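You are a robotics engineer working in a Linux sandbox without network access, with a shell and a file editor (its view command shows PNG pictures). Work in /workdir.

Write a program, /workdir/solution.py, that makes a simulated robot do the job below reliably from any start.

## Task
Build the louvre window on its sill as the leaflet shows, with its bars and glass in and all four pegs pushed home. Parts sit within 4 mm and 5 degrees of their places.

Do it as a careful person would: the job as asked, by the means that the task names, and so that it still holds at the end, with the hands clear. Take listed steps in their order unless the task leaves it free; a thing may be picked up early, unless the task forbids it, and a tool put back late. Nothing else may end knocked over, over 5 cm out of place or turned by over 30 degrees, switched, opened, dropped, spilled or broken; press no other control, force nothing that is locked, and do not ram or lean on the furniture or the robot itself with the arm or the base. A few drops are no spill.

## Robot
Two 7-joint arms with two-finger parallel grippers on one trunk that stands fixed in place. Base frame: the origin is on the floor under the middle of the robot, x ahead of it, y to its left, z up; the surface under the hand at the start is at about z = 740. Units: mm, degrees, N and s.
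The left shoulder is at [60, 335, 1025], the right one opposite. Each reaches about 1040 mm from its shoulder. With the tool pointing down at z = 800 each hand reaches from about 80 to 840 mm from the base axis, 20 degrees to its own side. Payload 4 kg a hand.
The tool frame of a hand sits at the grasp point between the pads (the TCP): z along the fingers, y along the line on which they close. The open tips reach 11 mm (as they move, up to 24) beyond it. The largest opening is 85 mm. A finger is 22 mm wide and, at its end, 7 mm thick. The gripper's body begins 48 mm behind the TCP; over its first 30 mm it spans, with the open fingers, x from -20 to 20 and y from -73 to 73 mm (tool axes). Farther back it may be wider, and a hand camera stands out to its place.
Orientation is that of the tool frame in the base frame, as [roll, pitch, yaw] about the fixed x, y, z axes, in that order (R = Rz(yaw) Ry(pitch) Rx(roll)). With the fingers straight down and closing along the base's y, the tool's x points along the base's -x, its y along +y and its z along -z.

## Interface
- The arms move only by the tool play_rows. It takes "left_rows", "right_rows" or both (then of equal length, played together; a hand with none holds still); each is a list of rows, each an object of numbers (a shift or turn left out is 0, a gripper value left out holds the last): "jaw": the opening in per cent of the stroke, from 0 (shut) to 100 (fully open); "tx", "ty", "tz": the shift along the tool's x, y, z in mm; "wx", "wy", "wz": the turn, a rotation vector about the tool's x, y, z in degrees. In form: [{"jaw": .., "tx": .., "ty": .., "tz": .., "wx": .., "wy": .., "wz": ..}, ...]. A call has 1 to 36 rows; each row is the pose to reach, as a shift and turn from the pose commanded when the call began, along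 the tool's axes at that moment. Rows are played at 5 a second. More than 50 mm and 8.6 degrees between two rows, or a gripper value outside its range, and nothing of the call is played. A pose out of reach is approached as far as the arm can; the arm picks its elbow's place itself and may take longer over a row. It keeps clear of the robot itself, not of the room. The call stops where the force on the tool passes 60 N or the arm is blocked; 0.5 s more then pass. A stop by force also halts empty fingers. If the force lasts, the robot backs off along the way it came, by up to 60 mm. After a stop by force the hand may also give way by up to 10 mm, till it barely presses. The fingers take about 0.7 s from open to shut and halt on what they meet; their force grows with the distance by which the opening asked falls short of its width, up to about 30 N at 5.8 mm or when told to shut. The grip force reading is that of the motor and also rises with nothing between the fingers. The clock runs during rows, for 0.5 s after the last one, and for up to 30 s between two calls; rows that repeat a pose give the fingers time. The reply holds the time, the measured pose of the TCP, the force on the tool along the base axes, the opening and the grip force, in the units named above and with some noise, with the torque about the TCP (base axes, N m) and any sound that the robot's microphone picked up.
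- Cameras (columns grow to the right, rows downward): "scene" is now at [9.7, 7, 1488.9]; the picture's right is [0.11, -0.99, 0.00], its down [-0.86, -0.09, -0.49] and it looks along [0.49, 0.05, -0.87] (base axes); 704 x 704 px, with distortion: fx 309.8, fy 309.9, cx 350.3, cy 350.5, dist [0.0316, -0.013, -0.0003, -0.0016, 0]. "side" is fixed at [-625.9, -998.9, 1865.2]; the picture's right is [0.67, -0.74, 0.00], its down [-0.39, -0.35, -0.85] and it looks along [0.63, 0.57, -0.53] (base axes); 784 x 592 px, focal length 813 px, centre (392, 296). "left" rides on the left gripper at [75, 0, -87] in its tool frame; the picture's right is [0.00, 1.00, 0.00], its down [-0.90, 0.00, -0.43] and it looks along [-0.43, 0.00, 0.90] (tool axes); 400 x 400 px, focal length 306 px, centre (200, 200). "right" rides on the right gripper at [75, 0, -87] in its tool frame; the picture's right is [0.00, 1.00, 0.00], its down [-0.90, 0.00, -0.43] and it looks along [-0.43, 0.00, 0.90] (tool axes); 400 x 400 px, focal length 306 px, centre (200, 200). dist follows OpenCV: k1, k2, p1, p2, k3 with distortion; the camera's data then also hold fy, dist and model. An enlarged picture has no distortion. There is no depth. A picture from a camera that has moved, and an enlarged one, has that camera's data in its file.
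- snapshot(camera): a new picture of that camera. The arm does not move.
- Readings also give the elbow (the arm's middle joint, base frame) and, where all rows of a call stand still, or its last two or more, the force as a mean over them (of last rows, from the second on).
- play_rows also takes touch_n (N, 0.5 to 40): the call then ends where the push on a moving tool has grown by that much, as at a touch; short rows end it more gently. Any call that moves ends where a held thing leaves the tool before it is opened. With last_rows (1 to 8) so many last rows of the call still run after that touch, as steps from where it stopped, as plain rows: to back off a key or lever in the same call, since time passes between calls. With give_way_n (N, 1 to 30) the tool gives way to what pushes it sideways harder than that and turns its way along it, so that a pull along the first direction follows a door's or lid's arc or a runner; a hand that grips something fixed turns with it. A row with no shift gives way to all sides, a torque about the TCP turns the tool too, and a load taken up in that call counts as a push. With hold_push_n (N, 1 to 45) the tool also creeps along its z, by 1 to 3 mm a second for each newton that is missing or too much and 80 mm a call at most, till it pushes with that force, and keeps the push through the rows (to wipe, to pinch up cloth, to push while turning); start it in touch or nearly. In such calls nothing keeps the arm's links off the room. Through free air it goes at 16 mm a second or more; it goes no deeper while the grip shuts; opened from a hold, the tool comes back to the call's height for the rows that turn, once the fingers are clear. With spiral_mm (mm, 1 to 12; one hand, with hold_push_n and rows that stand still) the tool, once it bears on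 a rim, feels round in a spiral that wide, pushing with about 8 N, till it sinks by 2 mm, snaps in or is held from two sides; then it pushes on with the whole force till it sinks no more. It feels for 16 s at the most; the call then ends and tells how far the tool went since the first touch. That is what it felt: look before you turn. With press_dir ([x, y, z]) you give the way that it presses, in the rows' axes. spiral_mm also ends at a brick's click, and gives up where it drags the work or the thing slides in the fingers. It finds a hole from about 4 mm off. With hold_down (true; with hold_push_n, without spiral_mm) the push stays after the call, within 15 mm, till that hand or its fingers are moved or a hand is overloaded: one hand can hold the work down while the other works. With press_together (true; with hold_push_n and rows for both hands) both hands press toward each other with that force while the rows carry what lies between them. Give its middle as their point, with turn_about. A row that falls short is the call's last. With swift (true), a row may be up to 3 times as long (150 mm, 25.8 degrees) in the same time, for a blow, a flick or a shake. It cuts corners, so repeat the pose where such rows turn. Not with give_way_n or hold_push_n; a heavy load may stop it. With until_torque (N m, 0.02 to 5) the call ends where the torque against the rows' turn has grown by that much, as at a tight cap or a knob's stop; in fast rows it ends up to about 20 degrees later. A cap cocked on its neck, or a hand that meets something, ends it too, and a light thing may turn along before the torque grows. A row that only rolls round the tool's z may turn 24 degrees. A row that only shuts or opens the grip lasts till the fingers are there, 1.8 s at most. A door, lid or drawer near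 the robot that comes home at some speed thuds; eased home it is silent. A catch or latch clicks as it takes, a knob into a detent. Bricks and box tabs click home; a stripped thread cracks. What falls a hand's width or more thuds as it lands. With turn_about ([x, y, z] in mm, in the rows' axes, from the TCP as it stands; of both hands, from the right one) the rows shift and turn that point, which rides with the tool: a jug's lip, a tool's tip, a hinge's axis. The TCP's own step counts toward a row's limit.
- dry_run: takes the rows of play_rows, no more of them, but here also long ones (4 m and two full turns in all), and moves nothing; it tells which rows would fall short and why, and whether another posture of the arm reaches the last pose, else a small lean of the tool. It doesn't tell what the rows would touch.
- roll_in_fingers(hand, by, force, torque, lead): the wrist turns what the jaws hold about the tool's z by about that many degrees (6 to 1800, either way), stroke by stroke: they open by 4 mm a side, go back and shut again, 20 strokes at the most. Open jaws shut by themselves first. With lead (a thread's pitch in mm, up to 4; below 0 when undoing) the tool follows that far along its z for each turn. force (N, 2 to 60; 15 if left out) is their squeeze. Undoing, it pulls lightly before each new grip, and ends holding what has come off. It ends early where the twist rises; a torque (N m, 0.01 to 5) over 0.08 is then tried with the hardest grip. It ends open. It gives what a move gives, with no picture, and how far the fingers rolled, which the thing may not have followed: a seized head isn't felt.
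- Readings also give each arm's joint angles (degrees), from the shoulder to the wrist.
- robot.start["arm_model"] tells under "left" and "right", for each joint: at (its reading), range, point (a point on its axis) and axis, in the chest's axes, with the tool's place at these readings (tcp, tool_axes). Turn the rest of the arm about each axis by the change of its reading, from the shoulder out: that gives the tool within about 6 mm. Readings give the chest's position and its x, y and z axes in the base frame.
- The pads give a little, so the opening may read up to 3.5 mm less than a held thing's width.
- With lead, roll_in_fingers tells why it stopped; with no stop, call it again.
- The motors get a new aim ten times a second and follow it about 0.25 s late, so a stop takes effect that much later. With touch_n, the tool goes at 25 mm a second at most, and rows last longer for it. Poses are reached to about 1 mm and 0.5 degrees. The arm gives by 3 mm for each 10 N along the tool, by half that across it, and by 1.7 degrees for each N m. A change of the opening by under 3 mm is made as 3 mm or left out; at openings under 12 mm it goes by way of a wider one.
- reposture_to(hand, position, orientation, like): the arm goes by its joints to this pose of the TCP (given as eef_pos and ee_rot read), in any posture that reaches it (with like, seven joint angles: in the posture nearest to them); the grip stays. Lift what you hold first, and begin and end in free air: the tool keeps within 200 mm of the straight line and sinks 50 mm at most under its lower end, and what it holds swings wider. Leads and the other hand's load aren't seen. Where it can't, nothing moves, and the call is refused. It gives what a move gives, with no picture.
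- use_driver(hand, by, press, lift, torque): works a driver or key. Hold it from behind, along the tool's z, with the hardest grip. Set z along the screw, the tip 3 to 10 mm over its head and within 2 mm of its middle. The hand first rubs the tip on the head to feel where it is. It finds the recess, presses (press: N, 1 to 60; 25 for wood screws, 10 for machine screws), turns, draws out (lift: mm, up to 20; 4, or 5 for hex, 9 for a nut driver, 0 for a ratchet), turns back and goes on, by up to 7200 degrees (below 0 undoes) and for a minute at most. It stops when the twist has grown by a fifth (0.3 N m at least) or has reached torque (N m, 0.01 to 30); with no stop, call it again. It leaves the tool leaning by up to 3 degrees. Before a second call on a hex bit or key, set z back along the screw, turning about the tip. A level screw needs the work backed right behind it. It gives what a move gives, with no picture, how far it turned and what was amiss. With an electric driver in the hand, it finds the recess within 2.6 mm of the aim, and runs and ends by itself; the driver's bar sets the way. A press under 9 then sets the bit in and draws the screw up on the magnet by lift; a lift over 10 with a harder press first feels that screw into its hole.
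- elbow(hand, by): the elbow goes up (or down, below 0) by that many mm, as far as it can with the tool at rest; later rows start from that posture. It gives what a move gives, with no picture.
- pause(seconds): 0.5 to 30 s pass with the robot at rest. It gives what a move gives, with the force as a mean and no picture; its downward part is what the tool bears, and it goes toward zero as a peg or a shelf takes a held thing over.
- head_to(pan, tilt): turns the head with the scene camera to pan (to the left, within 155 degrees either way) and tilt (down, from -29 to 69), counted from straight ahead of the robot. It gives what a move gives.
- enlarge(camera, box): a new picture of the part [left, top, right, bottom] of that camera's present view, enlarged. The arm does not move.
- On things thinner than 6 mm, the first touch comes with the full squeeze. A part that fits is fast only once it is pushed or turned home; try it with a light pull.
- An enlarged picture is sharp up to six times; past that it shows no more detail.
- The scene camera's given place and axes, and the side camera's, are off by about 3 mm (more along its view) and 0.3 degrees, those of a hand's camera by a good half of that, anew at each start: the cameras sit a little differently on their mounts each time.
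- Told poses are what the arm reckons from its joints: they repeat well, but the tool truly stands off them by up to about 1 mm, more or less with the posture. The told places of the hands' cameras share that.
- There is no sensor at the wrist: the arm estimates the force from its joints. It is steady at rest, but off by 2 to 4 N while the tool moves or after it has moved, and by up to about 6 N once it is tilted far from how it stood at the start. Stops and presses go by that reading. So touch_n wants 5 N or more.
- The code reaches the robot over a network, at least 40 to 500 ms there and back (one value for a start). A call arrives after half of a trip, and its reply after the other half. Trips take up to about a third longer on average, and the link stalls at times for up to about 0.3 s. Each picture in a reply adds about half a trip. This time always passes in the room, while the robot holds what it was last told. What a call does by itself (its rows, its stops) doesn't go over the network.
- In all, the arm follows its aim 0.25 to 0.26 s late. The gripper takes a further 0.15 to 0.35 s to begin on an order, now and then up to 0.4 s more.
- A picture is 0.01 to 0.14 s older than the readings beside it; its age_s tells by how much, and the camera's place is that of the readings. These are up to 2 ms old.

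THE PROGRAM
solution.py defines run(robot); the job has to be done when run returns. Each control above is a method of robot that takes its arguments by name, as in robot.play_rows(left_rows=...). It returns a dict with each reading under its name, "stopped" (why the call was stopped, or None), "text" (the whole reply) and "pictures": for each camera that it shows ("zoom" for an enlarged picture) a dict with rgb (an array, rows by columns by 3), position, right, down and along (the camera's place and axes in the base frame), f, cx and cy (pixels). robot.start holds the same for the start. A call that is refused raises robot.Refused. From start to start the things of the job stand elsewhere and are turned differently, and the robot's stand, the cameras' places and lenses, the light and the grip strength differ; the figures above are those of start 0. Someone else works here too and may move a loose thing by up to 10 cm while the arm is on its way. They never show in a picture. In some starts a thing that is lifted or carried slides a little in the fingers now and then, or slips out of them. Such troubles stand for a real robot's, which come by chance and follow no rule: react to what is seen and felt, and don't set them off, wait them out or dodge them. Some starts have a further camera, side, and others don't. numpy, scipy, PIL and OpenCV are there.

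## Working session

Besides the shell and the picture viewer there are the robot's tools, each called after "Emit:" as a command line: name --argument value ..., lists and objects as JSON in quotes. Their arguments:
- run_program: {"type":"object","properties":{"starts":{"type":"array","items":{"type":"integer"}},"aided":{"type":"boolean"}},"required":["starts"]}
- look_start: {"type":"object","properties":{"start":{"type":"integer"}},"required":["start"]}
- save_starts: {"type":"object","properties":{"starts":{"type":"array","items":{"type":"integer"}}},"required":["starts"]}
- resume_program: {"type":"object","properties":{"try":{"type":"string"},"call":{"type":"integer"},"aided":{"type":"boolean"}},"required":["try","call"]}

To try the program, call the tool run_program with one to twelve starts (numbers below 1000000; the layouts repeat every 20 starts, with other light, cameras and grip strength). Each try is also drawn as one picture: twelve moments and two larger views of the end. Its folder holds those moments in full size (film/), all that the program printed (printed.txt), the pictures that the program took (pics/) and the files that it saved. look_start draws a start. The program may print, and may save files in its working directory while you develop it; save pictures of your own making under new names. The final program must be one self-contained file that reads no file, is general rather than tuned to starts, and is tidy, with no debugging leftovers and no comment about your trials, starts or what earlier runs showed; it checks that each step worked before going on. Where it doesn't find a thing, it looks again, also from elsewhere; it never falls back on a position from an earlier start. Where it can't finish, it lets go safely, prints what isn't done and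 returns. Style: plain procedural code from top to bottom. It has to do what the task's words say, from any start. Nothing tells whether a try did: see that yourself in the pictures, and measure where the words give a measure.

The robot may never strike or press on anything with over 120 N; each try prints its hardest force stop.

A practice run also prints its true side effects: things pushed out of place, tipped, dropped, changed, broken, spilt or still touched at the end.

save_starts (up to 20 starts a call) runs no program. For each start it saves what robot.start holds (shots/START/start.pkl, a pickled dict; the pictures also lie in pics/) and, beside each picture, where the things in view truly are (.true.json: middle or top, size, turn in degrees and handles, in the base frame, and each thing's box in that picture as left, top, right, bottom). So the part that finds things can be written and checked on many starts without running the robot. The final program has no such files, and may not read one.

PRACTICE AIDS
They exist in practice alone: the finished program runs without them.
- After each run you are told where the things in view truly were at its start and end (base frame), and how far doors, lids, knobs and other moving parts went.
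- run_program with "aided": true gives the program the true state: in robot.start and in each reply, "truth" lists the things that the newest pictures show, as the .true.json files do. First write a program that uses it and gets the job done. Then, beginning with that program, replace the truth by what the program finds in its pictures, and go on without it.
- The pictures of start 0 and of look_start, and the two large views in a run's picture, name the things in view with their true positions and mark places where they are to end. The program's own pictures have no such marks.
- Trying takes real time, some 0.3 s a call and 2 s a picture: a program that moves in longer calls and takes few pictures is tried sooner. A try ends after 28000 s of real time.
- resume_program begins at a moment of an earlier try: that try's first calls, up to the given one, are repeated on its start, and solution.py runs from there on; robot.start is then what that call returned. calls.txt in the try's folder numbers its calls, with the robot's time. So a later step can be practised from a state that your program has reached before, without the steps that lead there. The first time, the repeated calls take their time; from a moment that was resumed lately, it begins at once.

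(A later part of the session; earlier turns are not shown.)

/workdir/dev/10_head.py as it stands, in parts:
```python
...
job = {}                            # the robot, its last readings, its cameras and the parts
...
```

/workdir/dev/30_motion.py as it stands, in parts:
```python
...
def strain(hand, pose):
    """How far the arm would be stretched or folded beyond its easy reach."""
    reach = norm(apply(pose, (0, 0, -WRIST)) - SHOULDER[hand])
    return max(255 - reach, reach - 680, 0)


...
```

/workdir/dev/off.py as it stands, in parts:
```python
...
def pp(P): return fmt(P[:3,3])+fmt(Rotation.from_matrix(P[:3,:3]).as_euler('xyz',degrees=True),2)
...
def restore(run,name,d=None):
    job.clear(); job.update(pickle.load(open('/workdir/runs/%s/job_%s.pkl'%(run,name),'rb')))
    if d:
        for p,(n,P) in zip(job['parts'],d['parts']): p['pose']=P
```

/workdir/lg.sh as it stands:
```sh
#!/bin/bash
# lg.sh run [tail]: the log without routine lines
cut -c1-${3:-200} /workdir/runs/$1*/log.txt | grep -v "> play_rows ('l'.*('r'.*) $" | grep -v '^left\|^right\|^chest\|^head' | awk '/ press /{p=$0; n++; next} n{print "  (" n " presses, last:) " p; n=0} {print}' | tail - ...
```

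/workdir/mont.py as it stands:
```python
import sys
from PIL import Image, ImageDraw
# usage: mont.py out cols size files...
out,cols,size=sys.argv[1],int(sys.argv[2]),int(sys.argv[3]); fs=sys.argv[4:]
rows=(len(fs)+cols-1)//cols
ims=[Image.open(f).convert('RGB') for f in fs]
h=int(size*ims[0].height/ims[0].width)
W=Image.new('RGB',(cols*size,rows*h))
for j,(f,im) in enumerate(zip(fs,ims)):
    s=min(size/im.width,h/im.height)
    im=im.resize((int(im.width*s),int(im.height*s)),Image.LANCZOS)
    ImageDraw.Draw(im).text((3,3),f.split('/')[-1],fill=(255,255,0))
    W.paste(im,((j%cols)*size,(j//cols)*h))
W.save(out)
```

```bash
cd /workdir && ./lg.sh 035_start55 30 250; ./lg.sh 035_start41 400 200 | grep -n -B12 -A12 'TROUBLE' | head -60
```

```text
46 lined [0.27 -0.32 0.20] [-0.03 -0.08 0.03] [33.1, 49.8, -49.0, 50.3, 54.9, 80.9, 117.8]
46 in [0.22 -0.35 35.20 -0.03 -0.08 0.03] [0.1 0.3 -0.6]
47 in [0.12 0.05 0.60 0.07 -0.08 0.07] [-1.8 1.4 5.9]
52 spot sill [52] [558.3 59.1 780.0][-0.00 0.00 -8.27] [-0.0 -0.0 -0.0 -0.0 0.0 0.0] 1.00
52 inspect bar 52 [-0.0 0.0 -0.0 0.4 -1.3 0.0] [1.00]
52 ==== SAVE bar2_0 call 52
54 spot bar rack [54] [479.4 -217.0 780.0][-0.00 0.00 -0.63] [0.1 0.0 0.0 0.0 -0.0 0.1] 0.98
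56 grip bar [0.1 0.5 -0.0 -0.0 -0.1 -0.0] [-33.7, 8.5, -62.9, 118.2, 27.6, 41.3, 133.4]
62 sight [61, 62] [-1.6 0.1 0.2 0.1 0.2 -0.0] held [1.00] [1.00 1.00] anchors [0.97 1.00] ['[0.1 0.1 0.2]', '[-0.1 -0.0 0.1]']
63 lined [-0.05 -0.58 -0.02] [0.00 -0.06 0.33] [27.7, 44.0, -46.7, 60.6, 49.9, 75.9, 116.9]
63 in [-0.12 -0.57 34.98 0.00 -0.06 0.33] [-0.2 1.4 -0.6]
64    > play_rows ('r', '[550.1 104.2 991.9]', '[-1.3 1.5 7.1]', 9.9) 
64 in [0.11 -0.30 0.08 0.00 -0.06 0.33] [-1.3 1.5 7.1]
69 spot sill [69] [558.3 59.1 780.0][-0.00 0.00 -8.28] [-0.0 0.0 -0.0 -0.0 0.0 -0.0] 1.00
69 inspect bar 69 [0.0 0.0 0.0 -0.5 1.5 -0.0] [1.00]
69 ==== SAVE bar3_0 call 69
71 spot bar rack [71] [479.4 -217.3 780.0][-0.00 0.00 -0.64] [0.1 -0.2 0.0 0.0 -0.0 -0.0] 0.98
73 grip bar [-0.0 -0.5 0.1 0.1 0.1 0.3] [-25.3, 14.3, -54.8, 112.5, 32.3, 43.4, 131.6]
76    > play_rows ('r', '[544.4 61.4 1060.5]', '[-1.1 0.3 -0.4]', 0.0) stopped in row 9 (right hand): the held thing left the tool
77 TROUBLE the bar slipped out of the fingers
77 time_s: 149.9
77 ==== SAVE trouble77 call 77
82 spot sill [82] [558.4 59.0 780.0][-0.00 0.00 -8.28] [0.0 -0.0 -0.0 -0.0 0.0 -0.0] 0.99
82 inspect bar 82 [-0.0 -0.0 -0.0 1.2 -1.6 0.0] [0.33]
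83 spot bar rack [83] [480.0 -217.5 780.0][-0.00 0.00 -0.62] [0.6 -0.2 0.0 -0.0 -0.0 0.0] 0.93
84 spot bar rack [84] [480.1 -217.4 780.0][-0.00 0.00 -0.61] [0.1 0.1 -0.0 -0.0 0.0 0.0] 1.00
85 stray bar 85 0.23157894736842105
85 GAVE UP cannot find the bar
85 time_s: 155.9
85 ==== SAVE trouble85 call 85
140-270 backed [12.1 0.0 -2.3] [1.2 0.6 -1.1] [3.1, 60.8, -22.3, 58.8, 22.1, 63.8, 68.1] [426.0, 316.3, 1232.0]
141-  (14 presses, last:) 286 press [0.9 -0.3 0.3 8.9 0.8 -0.4] [-10.5 0.3 -4.1 25.3 -10.5 2.5] [18.7 -2.4 -3.1 -29.6 0.3 1.0] [-178.6, 0.1, -92.6] [160.0, 16.6, 172.5]
142-287 eased 7.9 of 9.1 [1.1 -0.3 0.0 7.8 1.2 -0.4] [0.3 -0.2 -1.1 -2.1 -1.1 0.2] [35.3, 57.9, -31.1, 81.1, 64.9, 32.2, 74.2]
143-289 STRAIN left [26.8 0.0 0.0]
144-292 spot sill [292] [604.4 59.7 780.0][0.00 0.00 -2.75] [0.6 0.0 0.0 0.0 0.0 -0.3] 0.97
145-292 inspect peg 292 [-3.0 0.2 -0.2 0.0 -0.0 -0.0] [1.00]
146-292 ==== SAVE peg1_4 call 292
147-293 spot head rail [293] [402.3 63.9 772.0][-0.00 -0.00 -1.63] [-0.1 -0.0 -0.0 -0.0 -0.0 -0.0] 0.99
148-294 spot head rail [294] [402.5 63.9 772.0][0.00 -0.00 -1.62] [0.1 0.0 -0.0 0.0 0.0 0.0] 0.99
149-295 STRAIN left [0.0 26.2 0.0]
150-298 backed [12.2 0.7 -2.5] [2.8 1.9 -1.0] [2.7, 61.1, -23.1, 58.4, 22.6, 64.1, 68.4] [427.0, 319.1, 1230.0]
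151-299    > play_rows ('r', '[491.8 203.3 805.4]', '[-2.2 -1.8 -0.5]', 0.0) stopped in row 5 (right hand): TOUCH
152:300 TROUBLE something is in the way of the right hand
153-300 time_s: 568.1
154-stopped in row 5 (right hand): the force on the tool changed by as much as was asked; the commanded pose now lies on the row's line, as far along as the tool got
155-300 ==== SAVE trouble300 call 300
156-303 STRAIN left [19.9 0.0 0.0]
157-306 spot sill [306] [598.5 64.8 780.0][0.00 0.00 -0.63] [-6.1 4.8 0.0 0.0 -0.0 2.1] 0.42
158-307 spot sill [307] [570.8 65.1 780.0][0.00 0.00 -0.62] [-33.8 3.7 -0.0 0.0 0.0 2.1] 0.89
159-308 spot sill [308] [570.8 65.1 780.0][0.00 0.00 -0.61] [0.0 0.1 0.0 0.0 0.0 0.0] 0.95
160-309 spot sill [309] [570.9 65.1 780.0][0.00 0.00 -0.62] [0.1 -0.0 0.0 0.0 0.0 -0.0] 0.95
161-309 inspect peg 309 [-2.7 0.1 -0.2 -0.0 -0.0 -0.0] [1.00]
162-309 ==== SAVE peg1_5 call 309
163-310 spot head rail [310] [402.3 63.9 772.0][-0.00 -0.00 -1.62] [-0.1 -0.0 -0.0 -0.0 -0.0 0.0] 0.99
164-311 spot head rail [311] [402.5 64.0 772.0][0.00 -0.00 -1.62] [0.2 0.1 -0.0 0.0 0.0 -0.0] 0.99
```

```bash
cd /workdir && ls runs/035_start47/pics | tail -12; cat runs/035_start47/printed.txt; python mont.py /tmp/a.png 3 520 runs/035_start47/ov0262.jpg runs/035_start47/ov0269.jpg runs/035_start47/film/11_566s.png runs/035_start50/ov0214.jpg runs/035_start55/ov0082.jpg runs/035_start55/ov0086.jpg
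```

```text
311_zoom.json
311_zoom.png
312_zoom.json
312_zoom.png
313_zoom.json
313_zoom.png
314_zoom.json
314_zoom.png
315_zoom.json
315_zoom.png
316_zoom.json
316_zoom.png
Stopping, as cannot find the peg.
Not in place: head rail, glass blade, glass blade, glass blade, peg, peg, peg.
```

View /tmp/a.png

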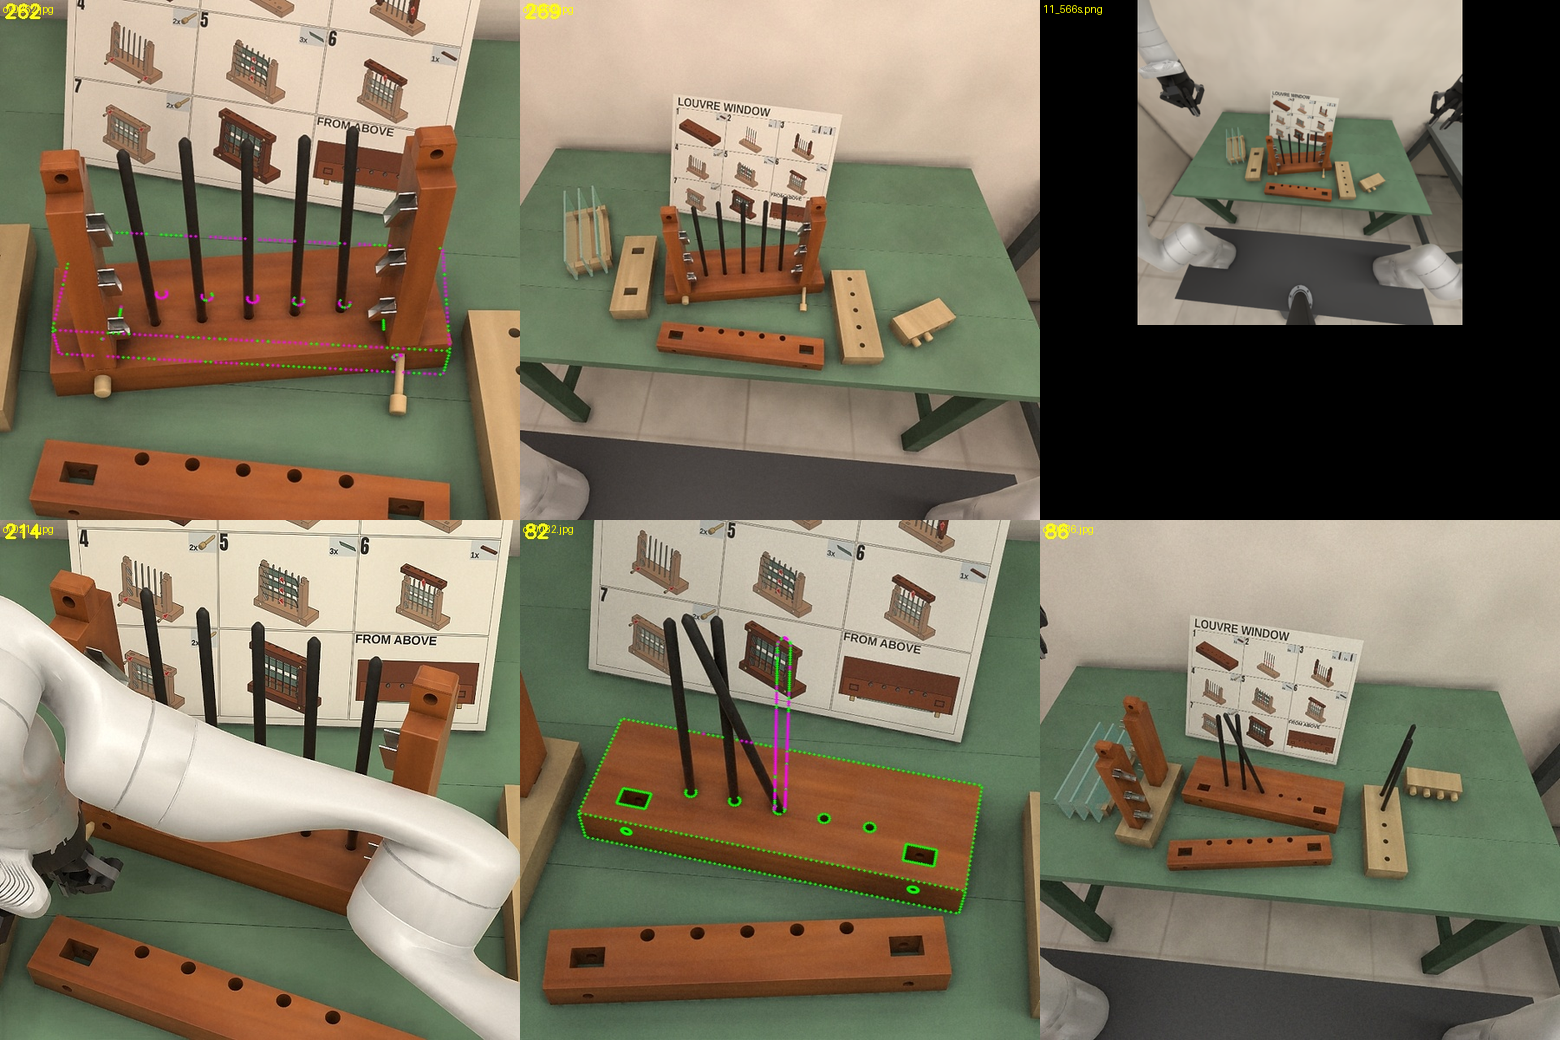

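```bash
cd /workdir && grep -n 'right_eef_pos\|right_joint\|right_elbow\|^[0-9]* ' runs/035_start50/log.txt | sed -n '/185 STRAIN/,$p' | cut -c1-200; sed -n '184,228p' runs/035_start50/calls.txt | tr '\n' ';'
```

```text
106:185 STRAIN right [0.0 45.8 0.0]
107:186 STRAIN left [0.0 81.8 6.5]
108:187 SHORT left [-11.5 23.2 -280.5 -0.0 -41.9 3.3] [31.4, 64.4, -21.5, 4.3, 66.6, 115.0, 96.9]
109:187 TROUBLE the left arm did not get where it was sent
110:187 time_s: 335.1
120:right_eef_pos: [490.2, 219.2, 777.6]
126:right_joint angles: [42.9, 63.4, -32.8, 62.7, 51.2, 54.8, 75.9]
127:right_elbow: [339.0, -79.8, 1216.3]
132:187 ==== SAVE trouble187 call 187
133:191 STRAIN left [44.7 0.0 0.0]
134:193 spot sill [193] [595.1 42.6 780.0][-0.00 -0.00 -17.51] [-0.0 -0.0 0.0 -0.0 -0.0 -0.0] 0.97
135:193 ==== SAVE peg1_1 call 193
136:194 spot head rail [194] [390.6 63.9 772.0][-0.00 -0.00 -17.95] [-0.1 -0.1 -0.0 -0.0 -0.0 0.0] 1.00
137:195 spot head rail [195] [390.6 63.9 772.0][-0.00 -0.00 -17.95] [0.0 0.0 -0.0 -0.0 -0.0 0.0] 1.00
138:196 STRAIN left [0.0 81.8 6.5]
139:197 SHORT left [-12.3 21.8 -278.5 0.2 -42.5 2.7] [31.8, 65.1, -15.9, 3.0, 62.0, 115.0, 97.1]
140:197 TROUBLE the left arm did not get where it was sent
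141:197 time_s: 347.6
151:right_eef_pos: [491.9, 219.1, 777.8]
157:right_joint angles: [34.7, 72.4, -59.7, 61.9, 76.5, 68.7, 68.2]
158:right_elbow: [393.1, -110.0, 1157.0]
163:197 ==== SAVE trouble197 call 197
164:201 STRAIN left [46.2 0.0 0.0]
165:203 spot sill [203] [595.0 42.6 780.0][-0.00 -0.00 -17.50] [-0.1 -0.1 -0.0 0.0 0.0 0.0] 0.92
166:203 ==== SAVE peg1_2 call 203
167:204 spot head rail [204] [390.6 63.9 772.0][-0.00 -0.00 -17.95] [-0.0 -0.1 -0.0 -0.0 -0.0 0.0] 1.00
168:205 spot head rail [205] [390.6 63.9 772.0][-0.00 -0.00 -17.94] [0.0 0.1 -0.0 -0.0 -0.0 0.0] 1.00
169:206 STRAIN left [0.0 81.8 6.4]
170:207 SHORT left [-11.6 22.1 -278.9 0.1 -42.1 3.0] [31.9, 64.9, -7.6, 2.8, 53.6, 115.0, 97.7]
171:207 TROUBLE the left arm did not get where it was sent
172:207 time_s: 362.4
182:right_eef_pos: [491.6, 218.5, 777.5]
188:right_joint angles: [40.8, 106.1, -136.9, 62.8, 148.1, 112.3, 83.6]
189:right_elbow: [377.9, -78.0, 913.2]
194:207 ==== SAVE trouble207 call 207
195:211 STRAIN left [45.8 0.0 0.0]
196:212 reposture left [-20.9, 12.7, -13.0, 67.5, 3.2, 100.0, 158.8] [143.1, 367.9, 1436.0]
197:213     -> [-49.7, 20.4, -60.5, 66.9, 18.3, 102.1, 144.9] [145.1, 443.9, 1421.3] [450.1 409.8 1179.5][179.90 0.10 -150.10]
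198:214 spot sill [214] [595.0 42.6 780.0][-0.00 -0.00 -17.50] [0.0 0.0 0.0 -0.0 0.0 -0.0] 0.00
199:215 spot sill [215] [418.5 54.4 780.0][-0.00 -0.00 -17.96] [-171.8 -41.8 -0.0 0.0 -0.0 -0.5] 0.51
200:215 STRAIN left [0.0 0.0 13.7]
201:217 spot sill [217] [594.9 43.1 780.0][-0.00 -0.00 -17.63] [-0.2 0.5 0.0 -0.0 -0.0 -0.1] 0.77
202:219 spot sill [219] [594.9 43.1 780.0][-0.00 -0.00 -17.63] [0.0 0.0 0.0 0.0 0.0 -0.0] 0.00
203:220 spot sill [220] [418.5 54.4 780.0][-0.00 -0.00 -17.96] [-171.6 -42.7 -0.0 0.0 -0.0 -0.3] 0.52
204:220 STRAIN left [0.0 0.0 13.5]
205:222 spot sill [222] [595.3 43.1 780.0][-0.00 -0.00 -17.59] [0.3 0.0 0.0 -0.0 -0.0 0.0] 0.76
206:222 GAVE UP cannot see the sill
207:222 time_s: 385.2
216:right_eef_pos: [491.5, 218.4, 805.7]
222:right_joint angles: [38.7, 101.1, -130.4, 61.9, 139.7, 111.4, 80.3]
223:right_elbow: [392.9, -82.9, 949.0]
228:222 ==== SAVE trouble222 call 222
229:227    > play_rows ('r', '[491.5 219.0 767.7]', '[-2.1 2.5 -0.5]', 14.8) stopped in row 17 (right hand): TOUCH
184 320.1 s play_rows;185 323.3 s play_rows;186 330.4 s play_rows;187 335.1 s play_rows;188 335.2 s enlarge;189 335.4 s enlarge;190 335.5 s enlarge;191 337.7 s play_rows;192 341.7 s play_rows;193 341.8 s enlarge;194 342.1 s enlarge;195 342.8 s enlarge;196 344.0 s play_rows;197 347.6 s play_rows;198 347.7 s enlarge;199 347.9 s enlarge;200 348.1 s enlarge;201 352.3 s play_rows;202 356.5 s play_rows;203 356.6 s enlarge;204 356.9 s enlarge;205 357.5 s enlarge;206 358.8 s play_rows;207 362.4 s play_rows;208 362.5 s enlarge;209 362.7 s enlarge;210 362.9 s enlarge;211 364.2 s play_rows;212 368.3 s play_rows;213 371.1 s reposture_to;214 371.2 s enlarge;215 371.5 s enlarge;216 376.0 s play_rows;217 376.1 s enlarge;218 380.3 s play_rows;219 380.4 s enlarge;220 380.6 s enlarge;221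 385.2 s play_rows;222 385.3 s enlarge;223 385.8 s enlarge;224 385.9 s enlarge;225 386.1 s enlarge;226 386.9 s play_rows;227 391.0 s play_rows;228 392.1 s pause;
```

```bash
cd /workdir && sed -n '110,132p' runs/035_start50/log.txt | cut -c1-400; cat dev/ik.py | head -60
```

```text
187 time_s: 335.1
left_eef_pos: [695.0, 169.0, 1096.5]
left_ee_rot: [178.4, 41.9, -111.6]
left_force: [-1.2, -0.3, -1.5]
left_wrist_torque: [-0.11, -0.03, 0.05]
left_width: 0.0
left_grip_force: 29.7
left_joint angles: [31.4, 64.4, -21.5, 4.3, 66.6, 115.0, 96.9]
left_elbow: [385.9, 138.1, 1208.9]
left hand out of reach, approached as far as the arm can: row 12 (row 12: joint 4 at its end (1 is at the shoulder); short by 28.0 mm and 4.0 degrees)
right_eef_pos: [490.2, 219.2, 777.6]
right_ee_rot: [169.8, 13.9, 159.9]
right_force: [0.3, 1.9, -1.6]
right_wrist_torque: [-0.29, 0.03, -0.11]
right_width: 14.8
right_grip_force: 41.7
right_joint angles: [42.9, 63.4, -32.8, 62.7, 51.2, 54.8, 75.9]
right_elbow: [339.0, -79.8, 1216.3]
left joints allow a turn about the tool's z of: [80.0, 0.0]
chest position: [-0.1, 0.2, 1024.6]
chest axes: [[1.0, 0.0, 0.0], [0.0, 1.0, 0.0], [0.0, 0.0, 1.0]]
head pan, tilt: [3.0, 60.5]
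187 ==== SAVE trouble187 call 187
import numpy as np, pickle, json, glob
from scipy.spatial.transform import Rotation as Rot
from scipy.optimize import least_squares
AM=pickle.load(open('/workdir/shots/0/start.pkl','rb'))['arm_model']
def rot(axis,deg): return Rot.from_rotvec(np.array(axis,float)/np.linalg.norm(axis)*np.radians(deg)).as_matrix()
DOWN=np.diag([-1.,1,-1])
def tool(yaw=0,tilt=0,spin=0): return rot([0,0,1],yaw)@rot([0,1,0],-tilt)@rot([0,0,1],spin)@DOWN
def fk(h,q):
    m=AM[h];R=np.eye(3);t=np.zeros(3);P=[];A=[]
    for a,p,q0,qi in zip(m['axis'],m['point'],m['at'],q):
        p=np.array(p);P.append(R@p+t);A.append(R@a);Q=rot(a,qi-q0);t=t+R@(p-Q@p);R=R@Q
    return R@m['tcp']+t+[0,0,1024.8],R@np.array(m['tool_axes']).T,np.array(P)+[0,0,1024.8],np.array(A)
def ik(h,p,R,psi,q0):
    s=np.array([60,335 if h=='left' else -335,1025.]);w=np.array(p)-R[:,2]*309.5;d=np.linalg.norm(w-s)
    if d>732: return None,d
    a=(w-s)/d;up=np.array([0,0,1.])-a*a[2];up/=np.linalg.norm(up);out=np.cross(up,a)*(1 if h=='left' else -1)
    x=(421**2-314**2+d*d)/2/d;e=s+a*x+np.sqrt(421**2-x*x)*(np.cos(np.radians(psi))*up+np.sin(np.radians(psi))*out)
    def res(q):
        t,Q,P,_=fk(h,q);return np.r_[t-p,Rot.from_matrix(Q.T@R).as_rotvec()*300,(P[3]-e)*.1]
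    return least_squares(res,q0,method='lm').x,d
def show(name,h,p,R,q7=140):
    s=''
    for psi in(0,25,50,75):
        best=None
        for q5 in(20,90,-40):
            q,d=ik(h,np.array(p,float),R,psi,[-20,30,-40,90,q5,70,q7])
            if q is None: break
            if q[1]>0 and q[5]>0 and abs(q[4])<180: best=q;break
        if best is not None: s+=' |'+' '.join('%4d'%v for v in best[[1,3,4,5,6]])
        else: s+=' | -'
    print('%-26s d=%d'%(name,d),s)
if __name__=='__main__':
    print('psi 0,25,50,75: j2 j4 j5 j6 j7')
    for y in(0,-20):
        show('bar near %d'%y,'right',[372,-200,990],tool(y,22));show('bar far %d'%y,'right',[669,-200,1040],tool(y,22))
    for y in(0,15,30):
        show('hole left %d'%y,'right',[590,155,1030],tool(y,22));show('hole right %d'%y,'right',[515,-40,990],tool(y,22))
    for x in(360,610):
        for y in(-28,0,30): show('peg %d %d'%(x,y),'right',[x,-400,776],tool(y,30))
    for x in(400,520):
        show('sillpeg L %d'%x,'right',[x,200,778],tool(10,30));show('sillpeg R','right',[x,-100,778],tool(10,30))
        show('headpeg L %d'%x,'right',[x,200,1020],tool(10,30));show('headpeg R','right',[x,-100,1020],tool(10,30))
    for x in(384,654):
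        for y in(-6,11): show('jamb %d %d'%(x,y),'left',[x,320,1000],tool(y,22))
    show('jamb L','left',[500,200,1000],tool(-18,22));show('jamb R','left',[576,-100,1045],tool(10,22));show('jamb R','left',[520,-90,1045],tool(-18,22))
    for y in(-21,22):
        show('glass %d'%y,'left',[530,520,825],tool(y));show('glass flip %d'%y,'left',[640,500,825],tool(y+180),-20);show('glass hi','left',[600,500,1150],tool(y+180),-20)
    for sp,q7 in((90,50),(-90,-110)):
        show('blade lo %d'%sp,'left',[460,60,850],tool(0,30,sp),q7);show('blade hi %d'%sp,'left',[440,60,1050],tool(0,30,sp),q7)
        show('rail pick %d'%sp,'left',[340,60,766],tool(0,0,sp),q7);show('rail put %d'%sp,'left',[570,40,1060],tool(0,0,sp),q7)
```

```bash
cd /workdir/dev && cat > /tmp/t.py <<'E'
exec(open('/workdir/dev/off.py').read())
restore('035_start50','trouble187')
for p in job['right']['trail'][::-1][:14]: print(pp(p), strain('right',p))
restore('035_start50','trouble197')
for p in job['right']['trail'][::-1][:14]: print(pp(p), strain('right',p))
E
python /tmp/t.py; ls /workdir/runs/035_start50/pics | sed -n '1,400p' | tail -20 | tr '\n' ' '
```

```text
[491.7 219.1 777.4][169.78 13.97 159.88] 0
[491.7 219.1 816.5][169.78 13.97 159.88] 0
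[491.7 219.1 855.6][169.78 13.97 159.88] 0
[491.7 219.1 894.6][169.78 13.97 159.88] 0
[491.7 219.1 933.7][169.78 13.97 159.88] 0
[491.7 219.1 972.8][169.78 13.97 159.88] 0
[491.7 219.1 1011.9][169.78 13.97 159.88] 10.31925840917495
[491.7 219.1 1050.9][169.78 13.97 159.88] 27.20538622964625
[491.7 219.1 1090.0][169.78 13.97 159.88] 45.80421015152615
[491.7 219.1 1090.0][169.78 13.97 159.88] 45.80421015152649
[482.6 182.0 1090.0][171.37 13.91 159.49] 22.969081499207732
[473.5 144.9 1090.0][172.95 13.86 159.10] 0.5606625098840823
[464.4 107.8 1090.0][174.54 13.82 158.71] 0
[455.3 70.7 1090.0][176.13 13.79 158.32] 0
[491.6 219.1 777.4][169.78 13.97 159.88] 0
[491.6 219.1 777.4][169.78 13.97 159.88] 0
[491.6 218.5 805.9][169.80 13.90 159.80] 0
247_zoom.json 247_zoom.png 251_zoom.json 251_zoom.png 252_zoom.json 252_zoom.png 255_zoom.json 255_zoom.png 257_zoom.json 257_zoom.png 258_zoom.json 258_zoom.png 260_zoom.json 260_zoom.png 261_zoom.json 261_zoom.png 262_zoom.json 262_zoom.png 263_zoom.json 263_zoom.png 
```

```bash
cd /workdir && grep -l 'left the tool' runs/*/log.txt runs/*/printed.txt 2>/dev/null; grep -H -B3 'left the tool' runs/*/log.txt | cut -c1-220 | head -60; for d in runs/*; do echo -n "$(basename $d):$(tail -1 $d/calls.txt 2>/dev/null | cut -d' ' -f1) "; done
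```

```text
runs/022_start22/log.txt
runs/026_start40/log.txt
runs/035_start55/log.txt
runs/022_start22/log.txt-185 ==== SAVE head_rail call 185
runs/022_start22/log.txt-187 spot head rail [187] [351.3 71.5 771.9][-0.10 -0.10 5.31] [0.5 -0.6 -0.0 0.0 0.0 0.0] 0.97
runs/022_start22/log.txt-189 grip head rail [-0.6 -0.2 0.0 0.0 0.1 0.1] [31.4, 38.4, -13.9, 117.2, 19.6, 26.4, 24.8]
runs/022_start22/log.txt:192    > play_rows ('l', '[352.2 71.7 902.0]', '[1.0 0.1 -1.0]', 0.3) stopped in row 3 (left hand): the held thing left the tool
--
runs/022_start22/log.txt-chest position: [0.1, 0.0, 1024.9]
runs/022_start22/log.txt-chest axes: [[1.0, 0.0, 0.0], [0.0, 1.0, 0.0], [0.0, 0.0, 1.0]]
runs/022_start22/log.txt-head pan, tilt: [5.8, 52.0]
runs/022_start22/log.txt:stopped in row 3 (left hand): the held thing left the tool; the commanded pose is now the measured one
--
runs/026_start40/log.txt-120    > play_rows ('r', '[517.9 -26.7 1020.3]', '[3.2 -0.9 -0.2]', 0.0) stopped in row 8 (right hand): TOUCH
runs/026_start40/log.txt-120 ASTRAY bar 5 the bar slipped out of the fingers
runs/026_start40/log.txt-120 ==== SAVE astray120 call 120
runs/026_start40/log.txt:123    > play_rows ('r', '[514.8 -26.3 1088.2]', '[-1.0 -0.8 0.2]', 0.0) stopped in row 3 (right hand): the held thing left the tool
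--
runs/026_start40/log.txt-chest position: [0.1, -0.0, 1024.7]
runs/026_start40/log.txt-chest axes: [[1.0, 0.0, 0.0], [0.0, 1.0, 0.0], [0.0, 0.0, 1.0]]
runs/026_start40/log.txt-head pan, tilt: [5.8, 49.9]
runs/026_start40/log.txt:stopped in row 3 (right hand): the held thing left the tool; the commanded pose is now the measured one
--
runs/035_start55/log.txt-69 ==== SAVE bar3_0 call 69
runs/035_start55/log.txt-71 spot bar rack [71] [479.4 -217.3 780.0][-0.00 0.00 -0.64] [0.1 -0.2 0.0 0.0 -0.0 -0.0] 0.98
runs/035_start55/log.txt-73 grip bar [-0.0 -0.5 0.1 0.1 0.1 0.3] [-25.3, 14.3, -54.8, 112.5, 32.3, 43.4, 131.6]
runs/035_start55/log.txt:76    > play_rows ('r', '[544.4 61.4 1060.5]', '[-1.1 0.3 -0.4]', 0.0) stopped in row 9 (right hand): the held thing left the tool
002_start0:15 003_start20:49 004_start20:66 005_start21:34 005_start30:34 006_start21:122 007_start21:85 008_start21:130 009_start21:189 010_start21:168 011_start21:242 012_start21:164 013_start21:304 014_start22:241 014_start24:97 015_start22:274 016_start22:187 017_start22:254 018_start22:214 019_start22:162 020_start22:230 021_start22:248 022_start22:357 023_start23:333 023_start25:501 023_start27:208 023_start28:384 024_start25:384 025_start23:339 026_start40:127 026_start41:226 026_start42:456 026_start43:559 026_start44:557 026_start45:19 026_start46:651 026_start47:546 026_start48:509 026_start49:155 026_start50:155 026_start51:459 027_start46:213 028_start46:197 029_start46:198 030_start46:200 031_start46:244 032_start46:564 033_start46:618 034_start46:628 035_start40:396 035_start41:459 035_start43:628 035_start45:343 035_start47:271 035_start49:355 035_start50:232 035_start52:426 035_start53:395 035_start54:523 035_start55:88 035_start56:404 
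```

```bash
cd /workdir && for f in runs/03[35]*/log.txt runs/02[0-6]*/log.txt; do awk -v f=$f '/SAVE/{s=$4} / sight /{ match($0,/\] \[[^]]*\] held/); t=substr($0,RSTART+3,RLENGTH-9); split(t,a," "); m=sqrt(a[1]^2+a[2]^2+a[3]^2); r=sqrt(a[4]^2+a[5]^2+a[6]^2); if (m>3 || r>2) print f, s, $1, t }' $f; done | sed 's/runs.//; s/.log.txt//' | head -90
```

```text
035_start40 jamb2_0 158 -3.0 0.0 3.7 -0.2 0.2 0.2
035_start41 jamb2_0 157 -0.8 -0.0 3.4 0.0 -0.2 0.3
035_start43 jamb2_0 155 1.1 0.2 9.4 -0.2 -0.4 0.6
035_start43 glass_blade1_0 309 -0.8 -1.1 2.9 -0.8 0.4 -0.2
035_start43 glass_blade1_6 606 0.2 0.0 3.2 -0.0 1.0 -0.1
035_start45 jamb2_0 158 -0.0 -0.6 9.3 0.3 -0.2 0.1
035_start47 jamb2_0 155 -0.9 -0.4 4.5 -0.0 -0.0 0.4
035_start49 bar4_0 99 2.9 0.1 -1.7 0.2 -0.9 -0.1
035_start49 bar5_0 117 2.5 0.8 -1.9 0.2 -0.7 -0.1
035_start49 jamb2_0 153 -2.1 -0.2 5.1 -0.1 0.1 0.4
035_start50 jamb2_0 156 1.4 0.6 6.4 -0.3 -0.8 -0.4
035_start52 jamb1_0 140 -1.1 0.3 2.9 -0.0 0.1 -0.5
035_start52 jamb2_0 157 -1.7 -0.4 2.7 -0.0 0.2 0.1
035_start53 jamb2_0 157 -1.9 0.3 3.4 0.1 0.3 0.3
035_start54 jamb2_0 154 -1.6 -0.6 4.2 -0.1 0.2 0.3
035_start54 glass_blade2_0 318 1.2 -0.9 2.9 -0.2 0.4 0.2
035_start56 bar2_0 63 -2.8 -0.5 1.5 -0.0 0.7 0.0
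035_start56 jamb2_0 154 -0.5 -0.9 3.7 0.0 0.1 0.7
022_start22 glass_blade_3 177 -1.2 -1.5 4.4 -0.2 -0.2 -0.4
023_start23 left_jamb 132 -1.1 0.3 2.9 0.0 0.1 -0.4
023_start23 glass_blade_2 284 -0.5 0.4 7.1 0.3 -0.3 0.0
023_start23 glass_blade_3 303 -0.6 0.1 6.6 0.2 -0.1 0.1
023_start25 bar_1 43 0.5 0.3 5.9 0.2 0.7 -0.0
023_start25 bar_1 50 0.6 0.5 5.4 0.1 1.7 -0.0
023_start25 bar_1 59 0.6 -0.1 4.4 -0.0 1.5 0.0
023_start25 bar_1 68 1.7 0.3 6.3 -0.2 0.4 0.1
023_start25 right_jamb 175 -1.9 0.9 5.0 0.5 -0.2 0.3
023_start25 glass_blade_1 301 -3.2 0.3 3.1 -0.1 2.2 -0.0
023_start25 head_rail 384 0.7 0.2 -0.1 0.3 -2.0 0.0
023_start27 bar_4 96 1.6 -0.5 -3.0 0.1 -0.3 -0.1
023_start27 bar_5 113 2.6 -0.2 -2.7 0.1 -0.8 -0.0
023_start27 right_jamb 149 -0.7 -0.1 4.0 -0.0 0.1 0.4
023_start28 right_jamb 146 -2.1 0.0 4.3 0.1 0.2 0.6
023_start28 glass_blade_1 272 -1.9 -0.5 4.2 -0.1 -0.4 -0.2
023_start28 glass_blade_3 307 -2.1 -0.1 4.4 -0.3 -0.1 -0.2
026_start41 right_jamb 154 -1.3 -0.3 3.8 -0.0 -0.2 0.0
026_start42 left_jamb 139 -1.2 0.5 3.5 -0.1 0.0 -0.5
026_start42 right_jamb 155 -2.5 -0.8 3.2 -0.1 0.2 0.1
026_start43 right_jamb 153 -1.8 0.1 4.5 -0.1 0.1 0.4
026_start43 right_sill_peg 227 -2.6 0.9 -0.2 -0.1 2.0 -0.1
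026_start43 head_rail 390 -1.4 0.2 6.6 0.1 0.1 0.1
026_start44 right_jamb 153 -1.1 -0.5 3.8 0.1 0.1 0.3
026_start44 glass_blade_2 305 1.0 0.3 3.0 -0.1 -0.2 -0.1
026_start46 right_jamb 152 -0.5 -1.0 4.1 -0.1 0.1 0.5
026_start47 right_jamb 154 -0.6 -0.2 4.5 0.1 -0.1 0.4
026_start48 right_jamb 151 -0.7 -0.6 2.9 0.1 0.0 0.6
026_start49 right_jamb 151 -9.6 0.2 -12.7 0.6 2.2 0.0
026_start51 right_jamb 154 -2.5 -0.8 4.1 -0.1 0.2 0.2
```

```bash
cd /workdir && tail -32 runs/026_start40/log.txt | head -14 | cut -c1-220; grep -n 'SAVE bar_5' -A12 runs/026_start40/log.txt | cut -c1-200; sed -n '108,123p' runs/026_start40/calls.txt | tr '\n' ';'; echo; sed -n '71,78p' runs/035_start55/calls.txt | tr '\n' ';'; echo;  sed -n '187,194p' runs/022_start22/calls.txt | tr '\n' ';'; grep -A25 '^192 ' runs/022_start22/log.txt | cut -c1-200 | grep '^[0-9]'
```

```text
118 sight [117, 118] [-0.5 0.5 0.4 -0.0 0.1 0.0] held [1.00 1.00] anchors [0.98 1.00] True ['[0.1 0.4 -0.0]', '[0.1 0.1 -0.2]']
119 lined [-0.02 -0.53 -0.10] [0.03 0.03 0.15] [19.3, 24.3, -31.6, 87.4, 32.1, 58.1, 124.7]
119 in [-0.07 -0.52 34.90 0.03 0.03 0.15] [0.3 0.3 -2.0]
120    > play_rows ('r', '[517.9 -26.7 1020.3]', '[3.2 -0.9 -0.2]', 0.0) stopped in row 8 (right hand): TOUCH
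120 ASTRAY bar 5 the bar slipped out of the fingers
120 ==== SAVE astray120 call 120
123    > play_rows ('r', '[514.8 -26.3 1088.2]', '[-1.0 -0.8 0.2]', 0.0) stopped in row 3 (right hand): the held thing left the tool
124 SHORT right [135.7 364.7 91.9 -6.9 -21.5 -34.9] [18.7, 22.2, -33.2, 79.0, 29.2, 67.3, 129.2]
124 TROUBLE the right arm did not get where it was sent
124 time_s: 243.5
left_eef_pos: [449.1, 409.7, 1179.4]
left_ee_rot: [-179.9, 0.2, -149.9]
left_force: [0.9, -3.1, 0.2]
left_wrist_torque: [0.22, 0.31, 0.2]
64:108 ==== SAVE bar_5 call 108
65-110 spot bar rack [110] [497.3 -214.1 780.0][0.00 -0.00 3.73] [0.1 -0.1 0.0 -0.0 -0.0 0.1] 1.00
66-112 grip bar [0.2 0.8 0.6 0.1 0.0 0.2] [-5.4, 22.6, -29.3, 96.8, 24.7, 44.2, 148.5]
67-118 sight [117, 118] [-0.5 0.5 0.4 -0.0 0.1 0.0] held [1.00 1.00] anchors [0.98 1.00] True ['[0.1 0.4 -0.0]', '[0.1 0.1 -0.2]']
68-119 lined [-0.02 -0.53 -0.10] [0.03 0.03 0.15] [19.3, 24.3, -31.6, 87.4, 32.1, 58.1, 124.7]
69-119 in [-0.07 -0.52 34.90 0.03 0.03 0.15] [0.3 0.3 -2.0]
70-120    > play_rows ('r', '[517.9 -26.7 1020.3]', '[3.2 -0.9 -0.2]', 0.0) stopped in row 8 (right hand): TOUCH
71-120 ASTRAY bar 5 the bar slipped out of the fingers
72-120 ==== SAVE astray120 call 120
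73-123    > play_rows ('r', '[514.8 -26.3 1088.2]', '[-1.0 -0.8 0.2]', 0.0) stopped in row 3 (right hand): the held thing left the tool
74-124 SHORT right [135.7 364.7 91.9 -6.9 -21.5 -34.9] [18.7, 22.2, -33.2, 79.0, 29.2, 67.3, 129.2]
75-124 TROUBLE the right arm did not get where it was sent
76-124 time_s: 243.5
108 218.1 s enlarge;109 221.8 s play_rows;110 222.1 s enlarge;111 223.6 s play_rows;112 226.9 s play_rows;113 228.6 s play_rows;114 230.7 s play_rows;115 232.9 s play_rows;116 234.2 s play_rows;117 234.5 s enlarge;118 235.1 s enlarge;119 237.3 s play_rows;120 239.8 s play_rows;121 241.1 s play_rows;122 242.3 s play_rows;123 243.5 s play_rows;
71 137.0 s enlarge;72 138.5 s play_rows;73 141.7 s play_rows;74 143.4 s play_rows;75 145.5 s play_rows;76 148.2 s play_rows;77 149.9 s play_rows;78 150.2 s enlarge;
187 308.0 s play_rows;188 308.1 s enlarge;189 308.2 s enlarge;190 309.7 s play_rows;191 312.6 s play_rows;192 313.6 s pause;193 315.0 s play_rows;194 316.4 s play_rows;192    > play_rows ('l', '[352.2 71.7 902.0]', '[1.0 0.1 -1.0]', 0.3) stopped in row 3 (left hand): the held thing left the tool
192 TROUBLE the head rail slipped out of the fingers
192 time_s: 599.6
192 ==== SAVE trouble call 192
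```

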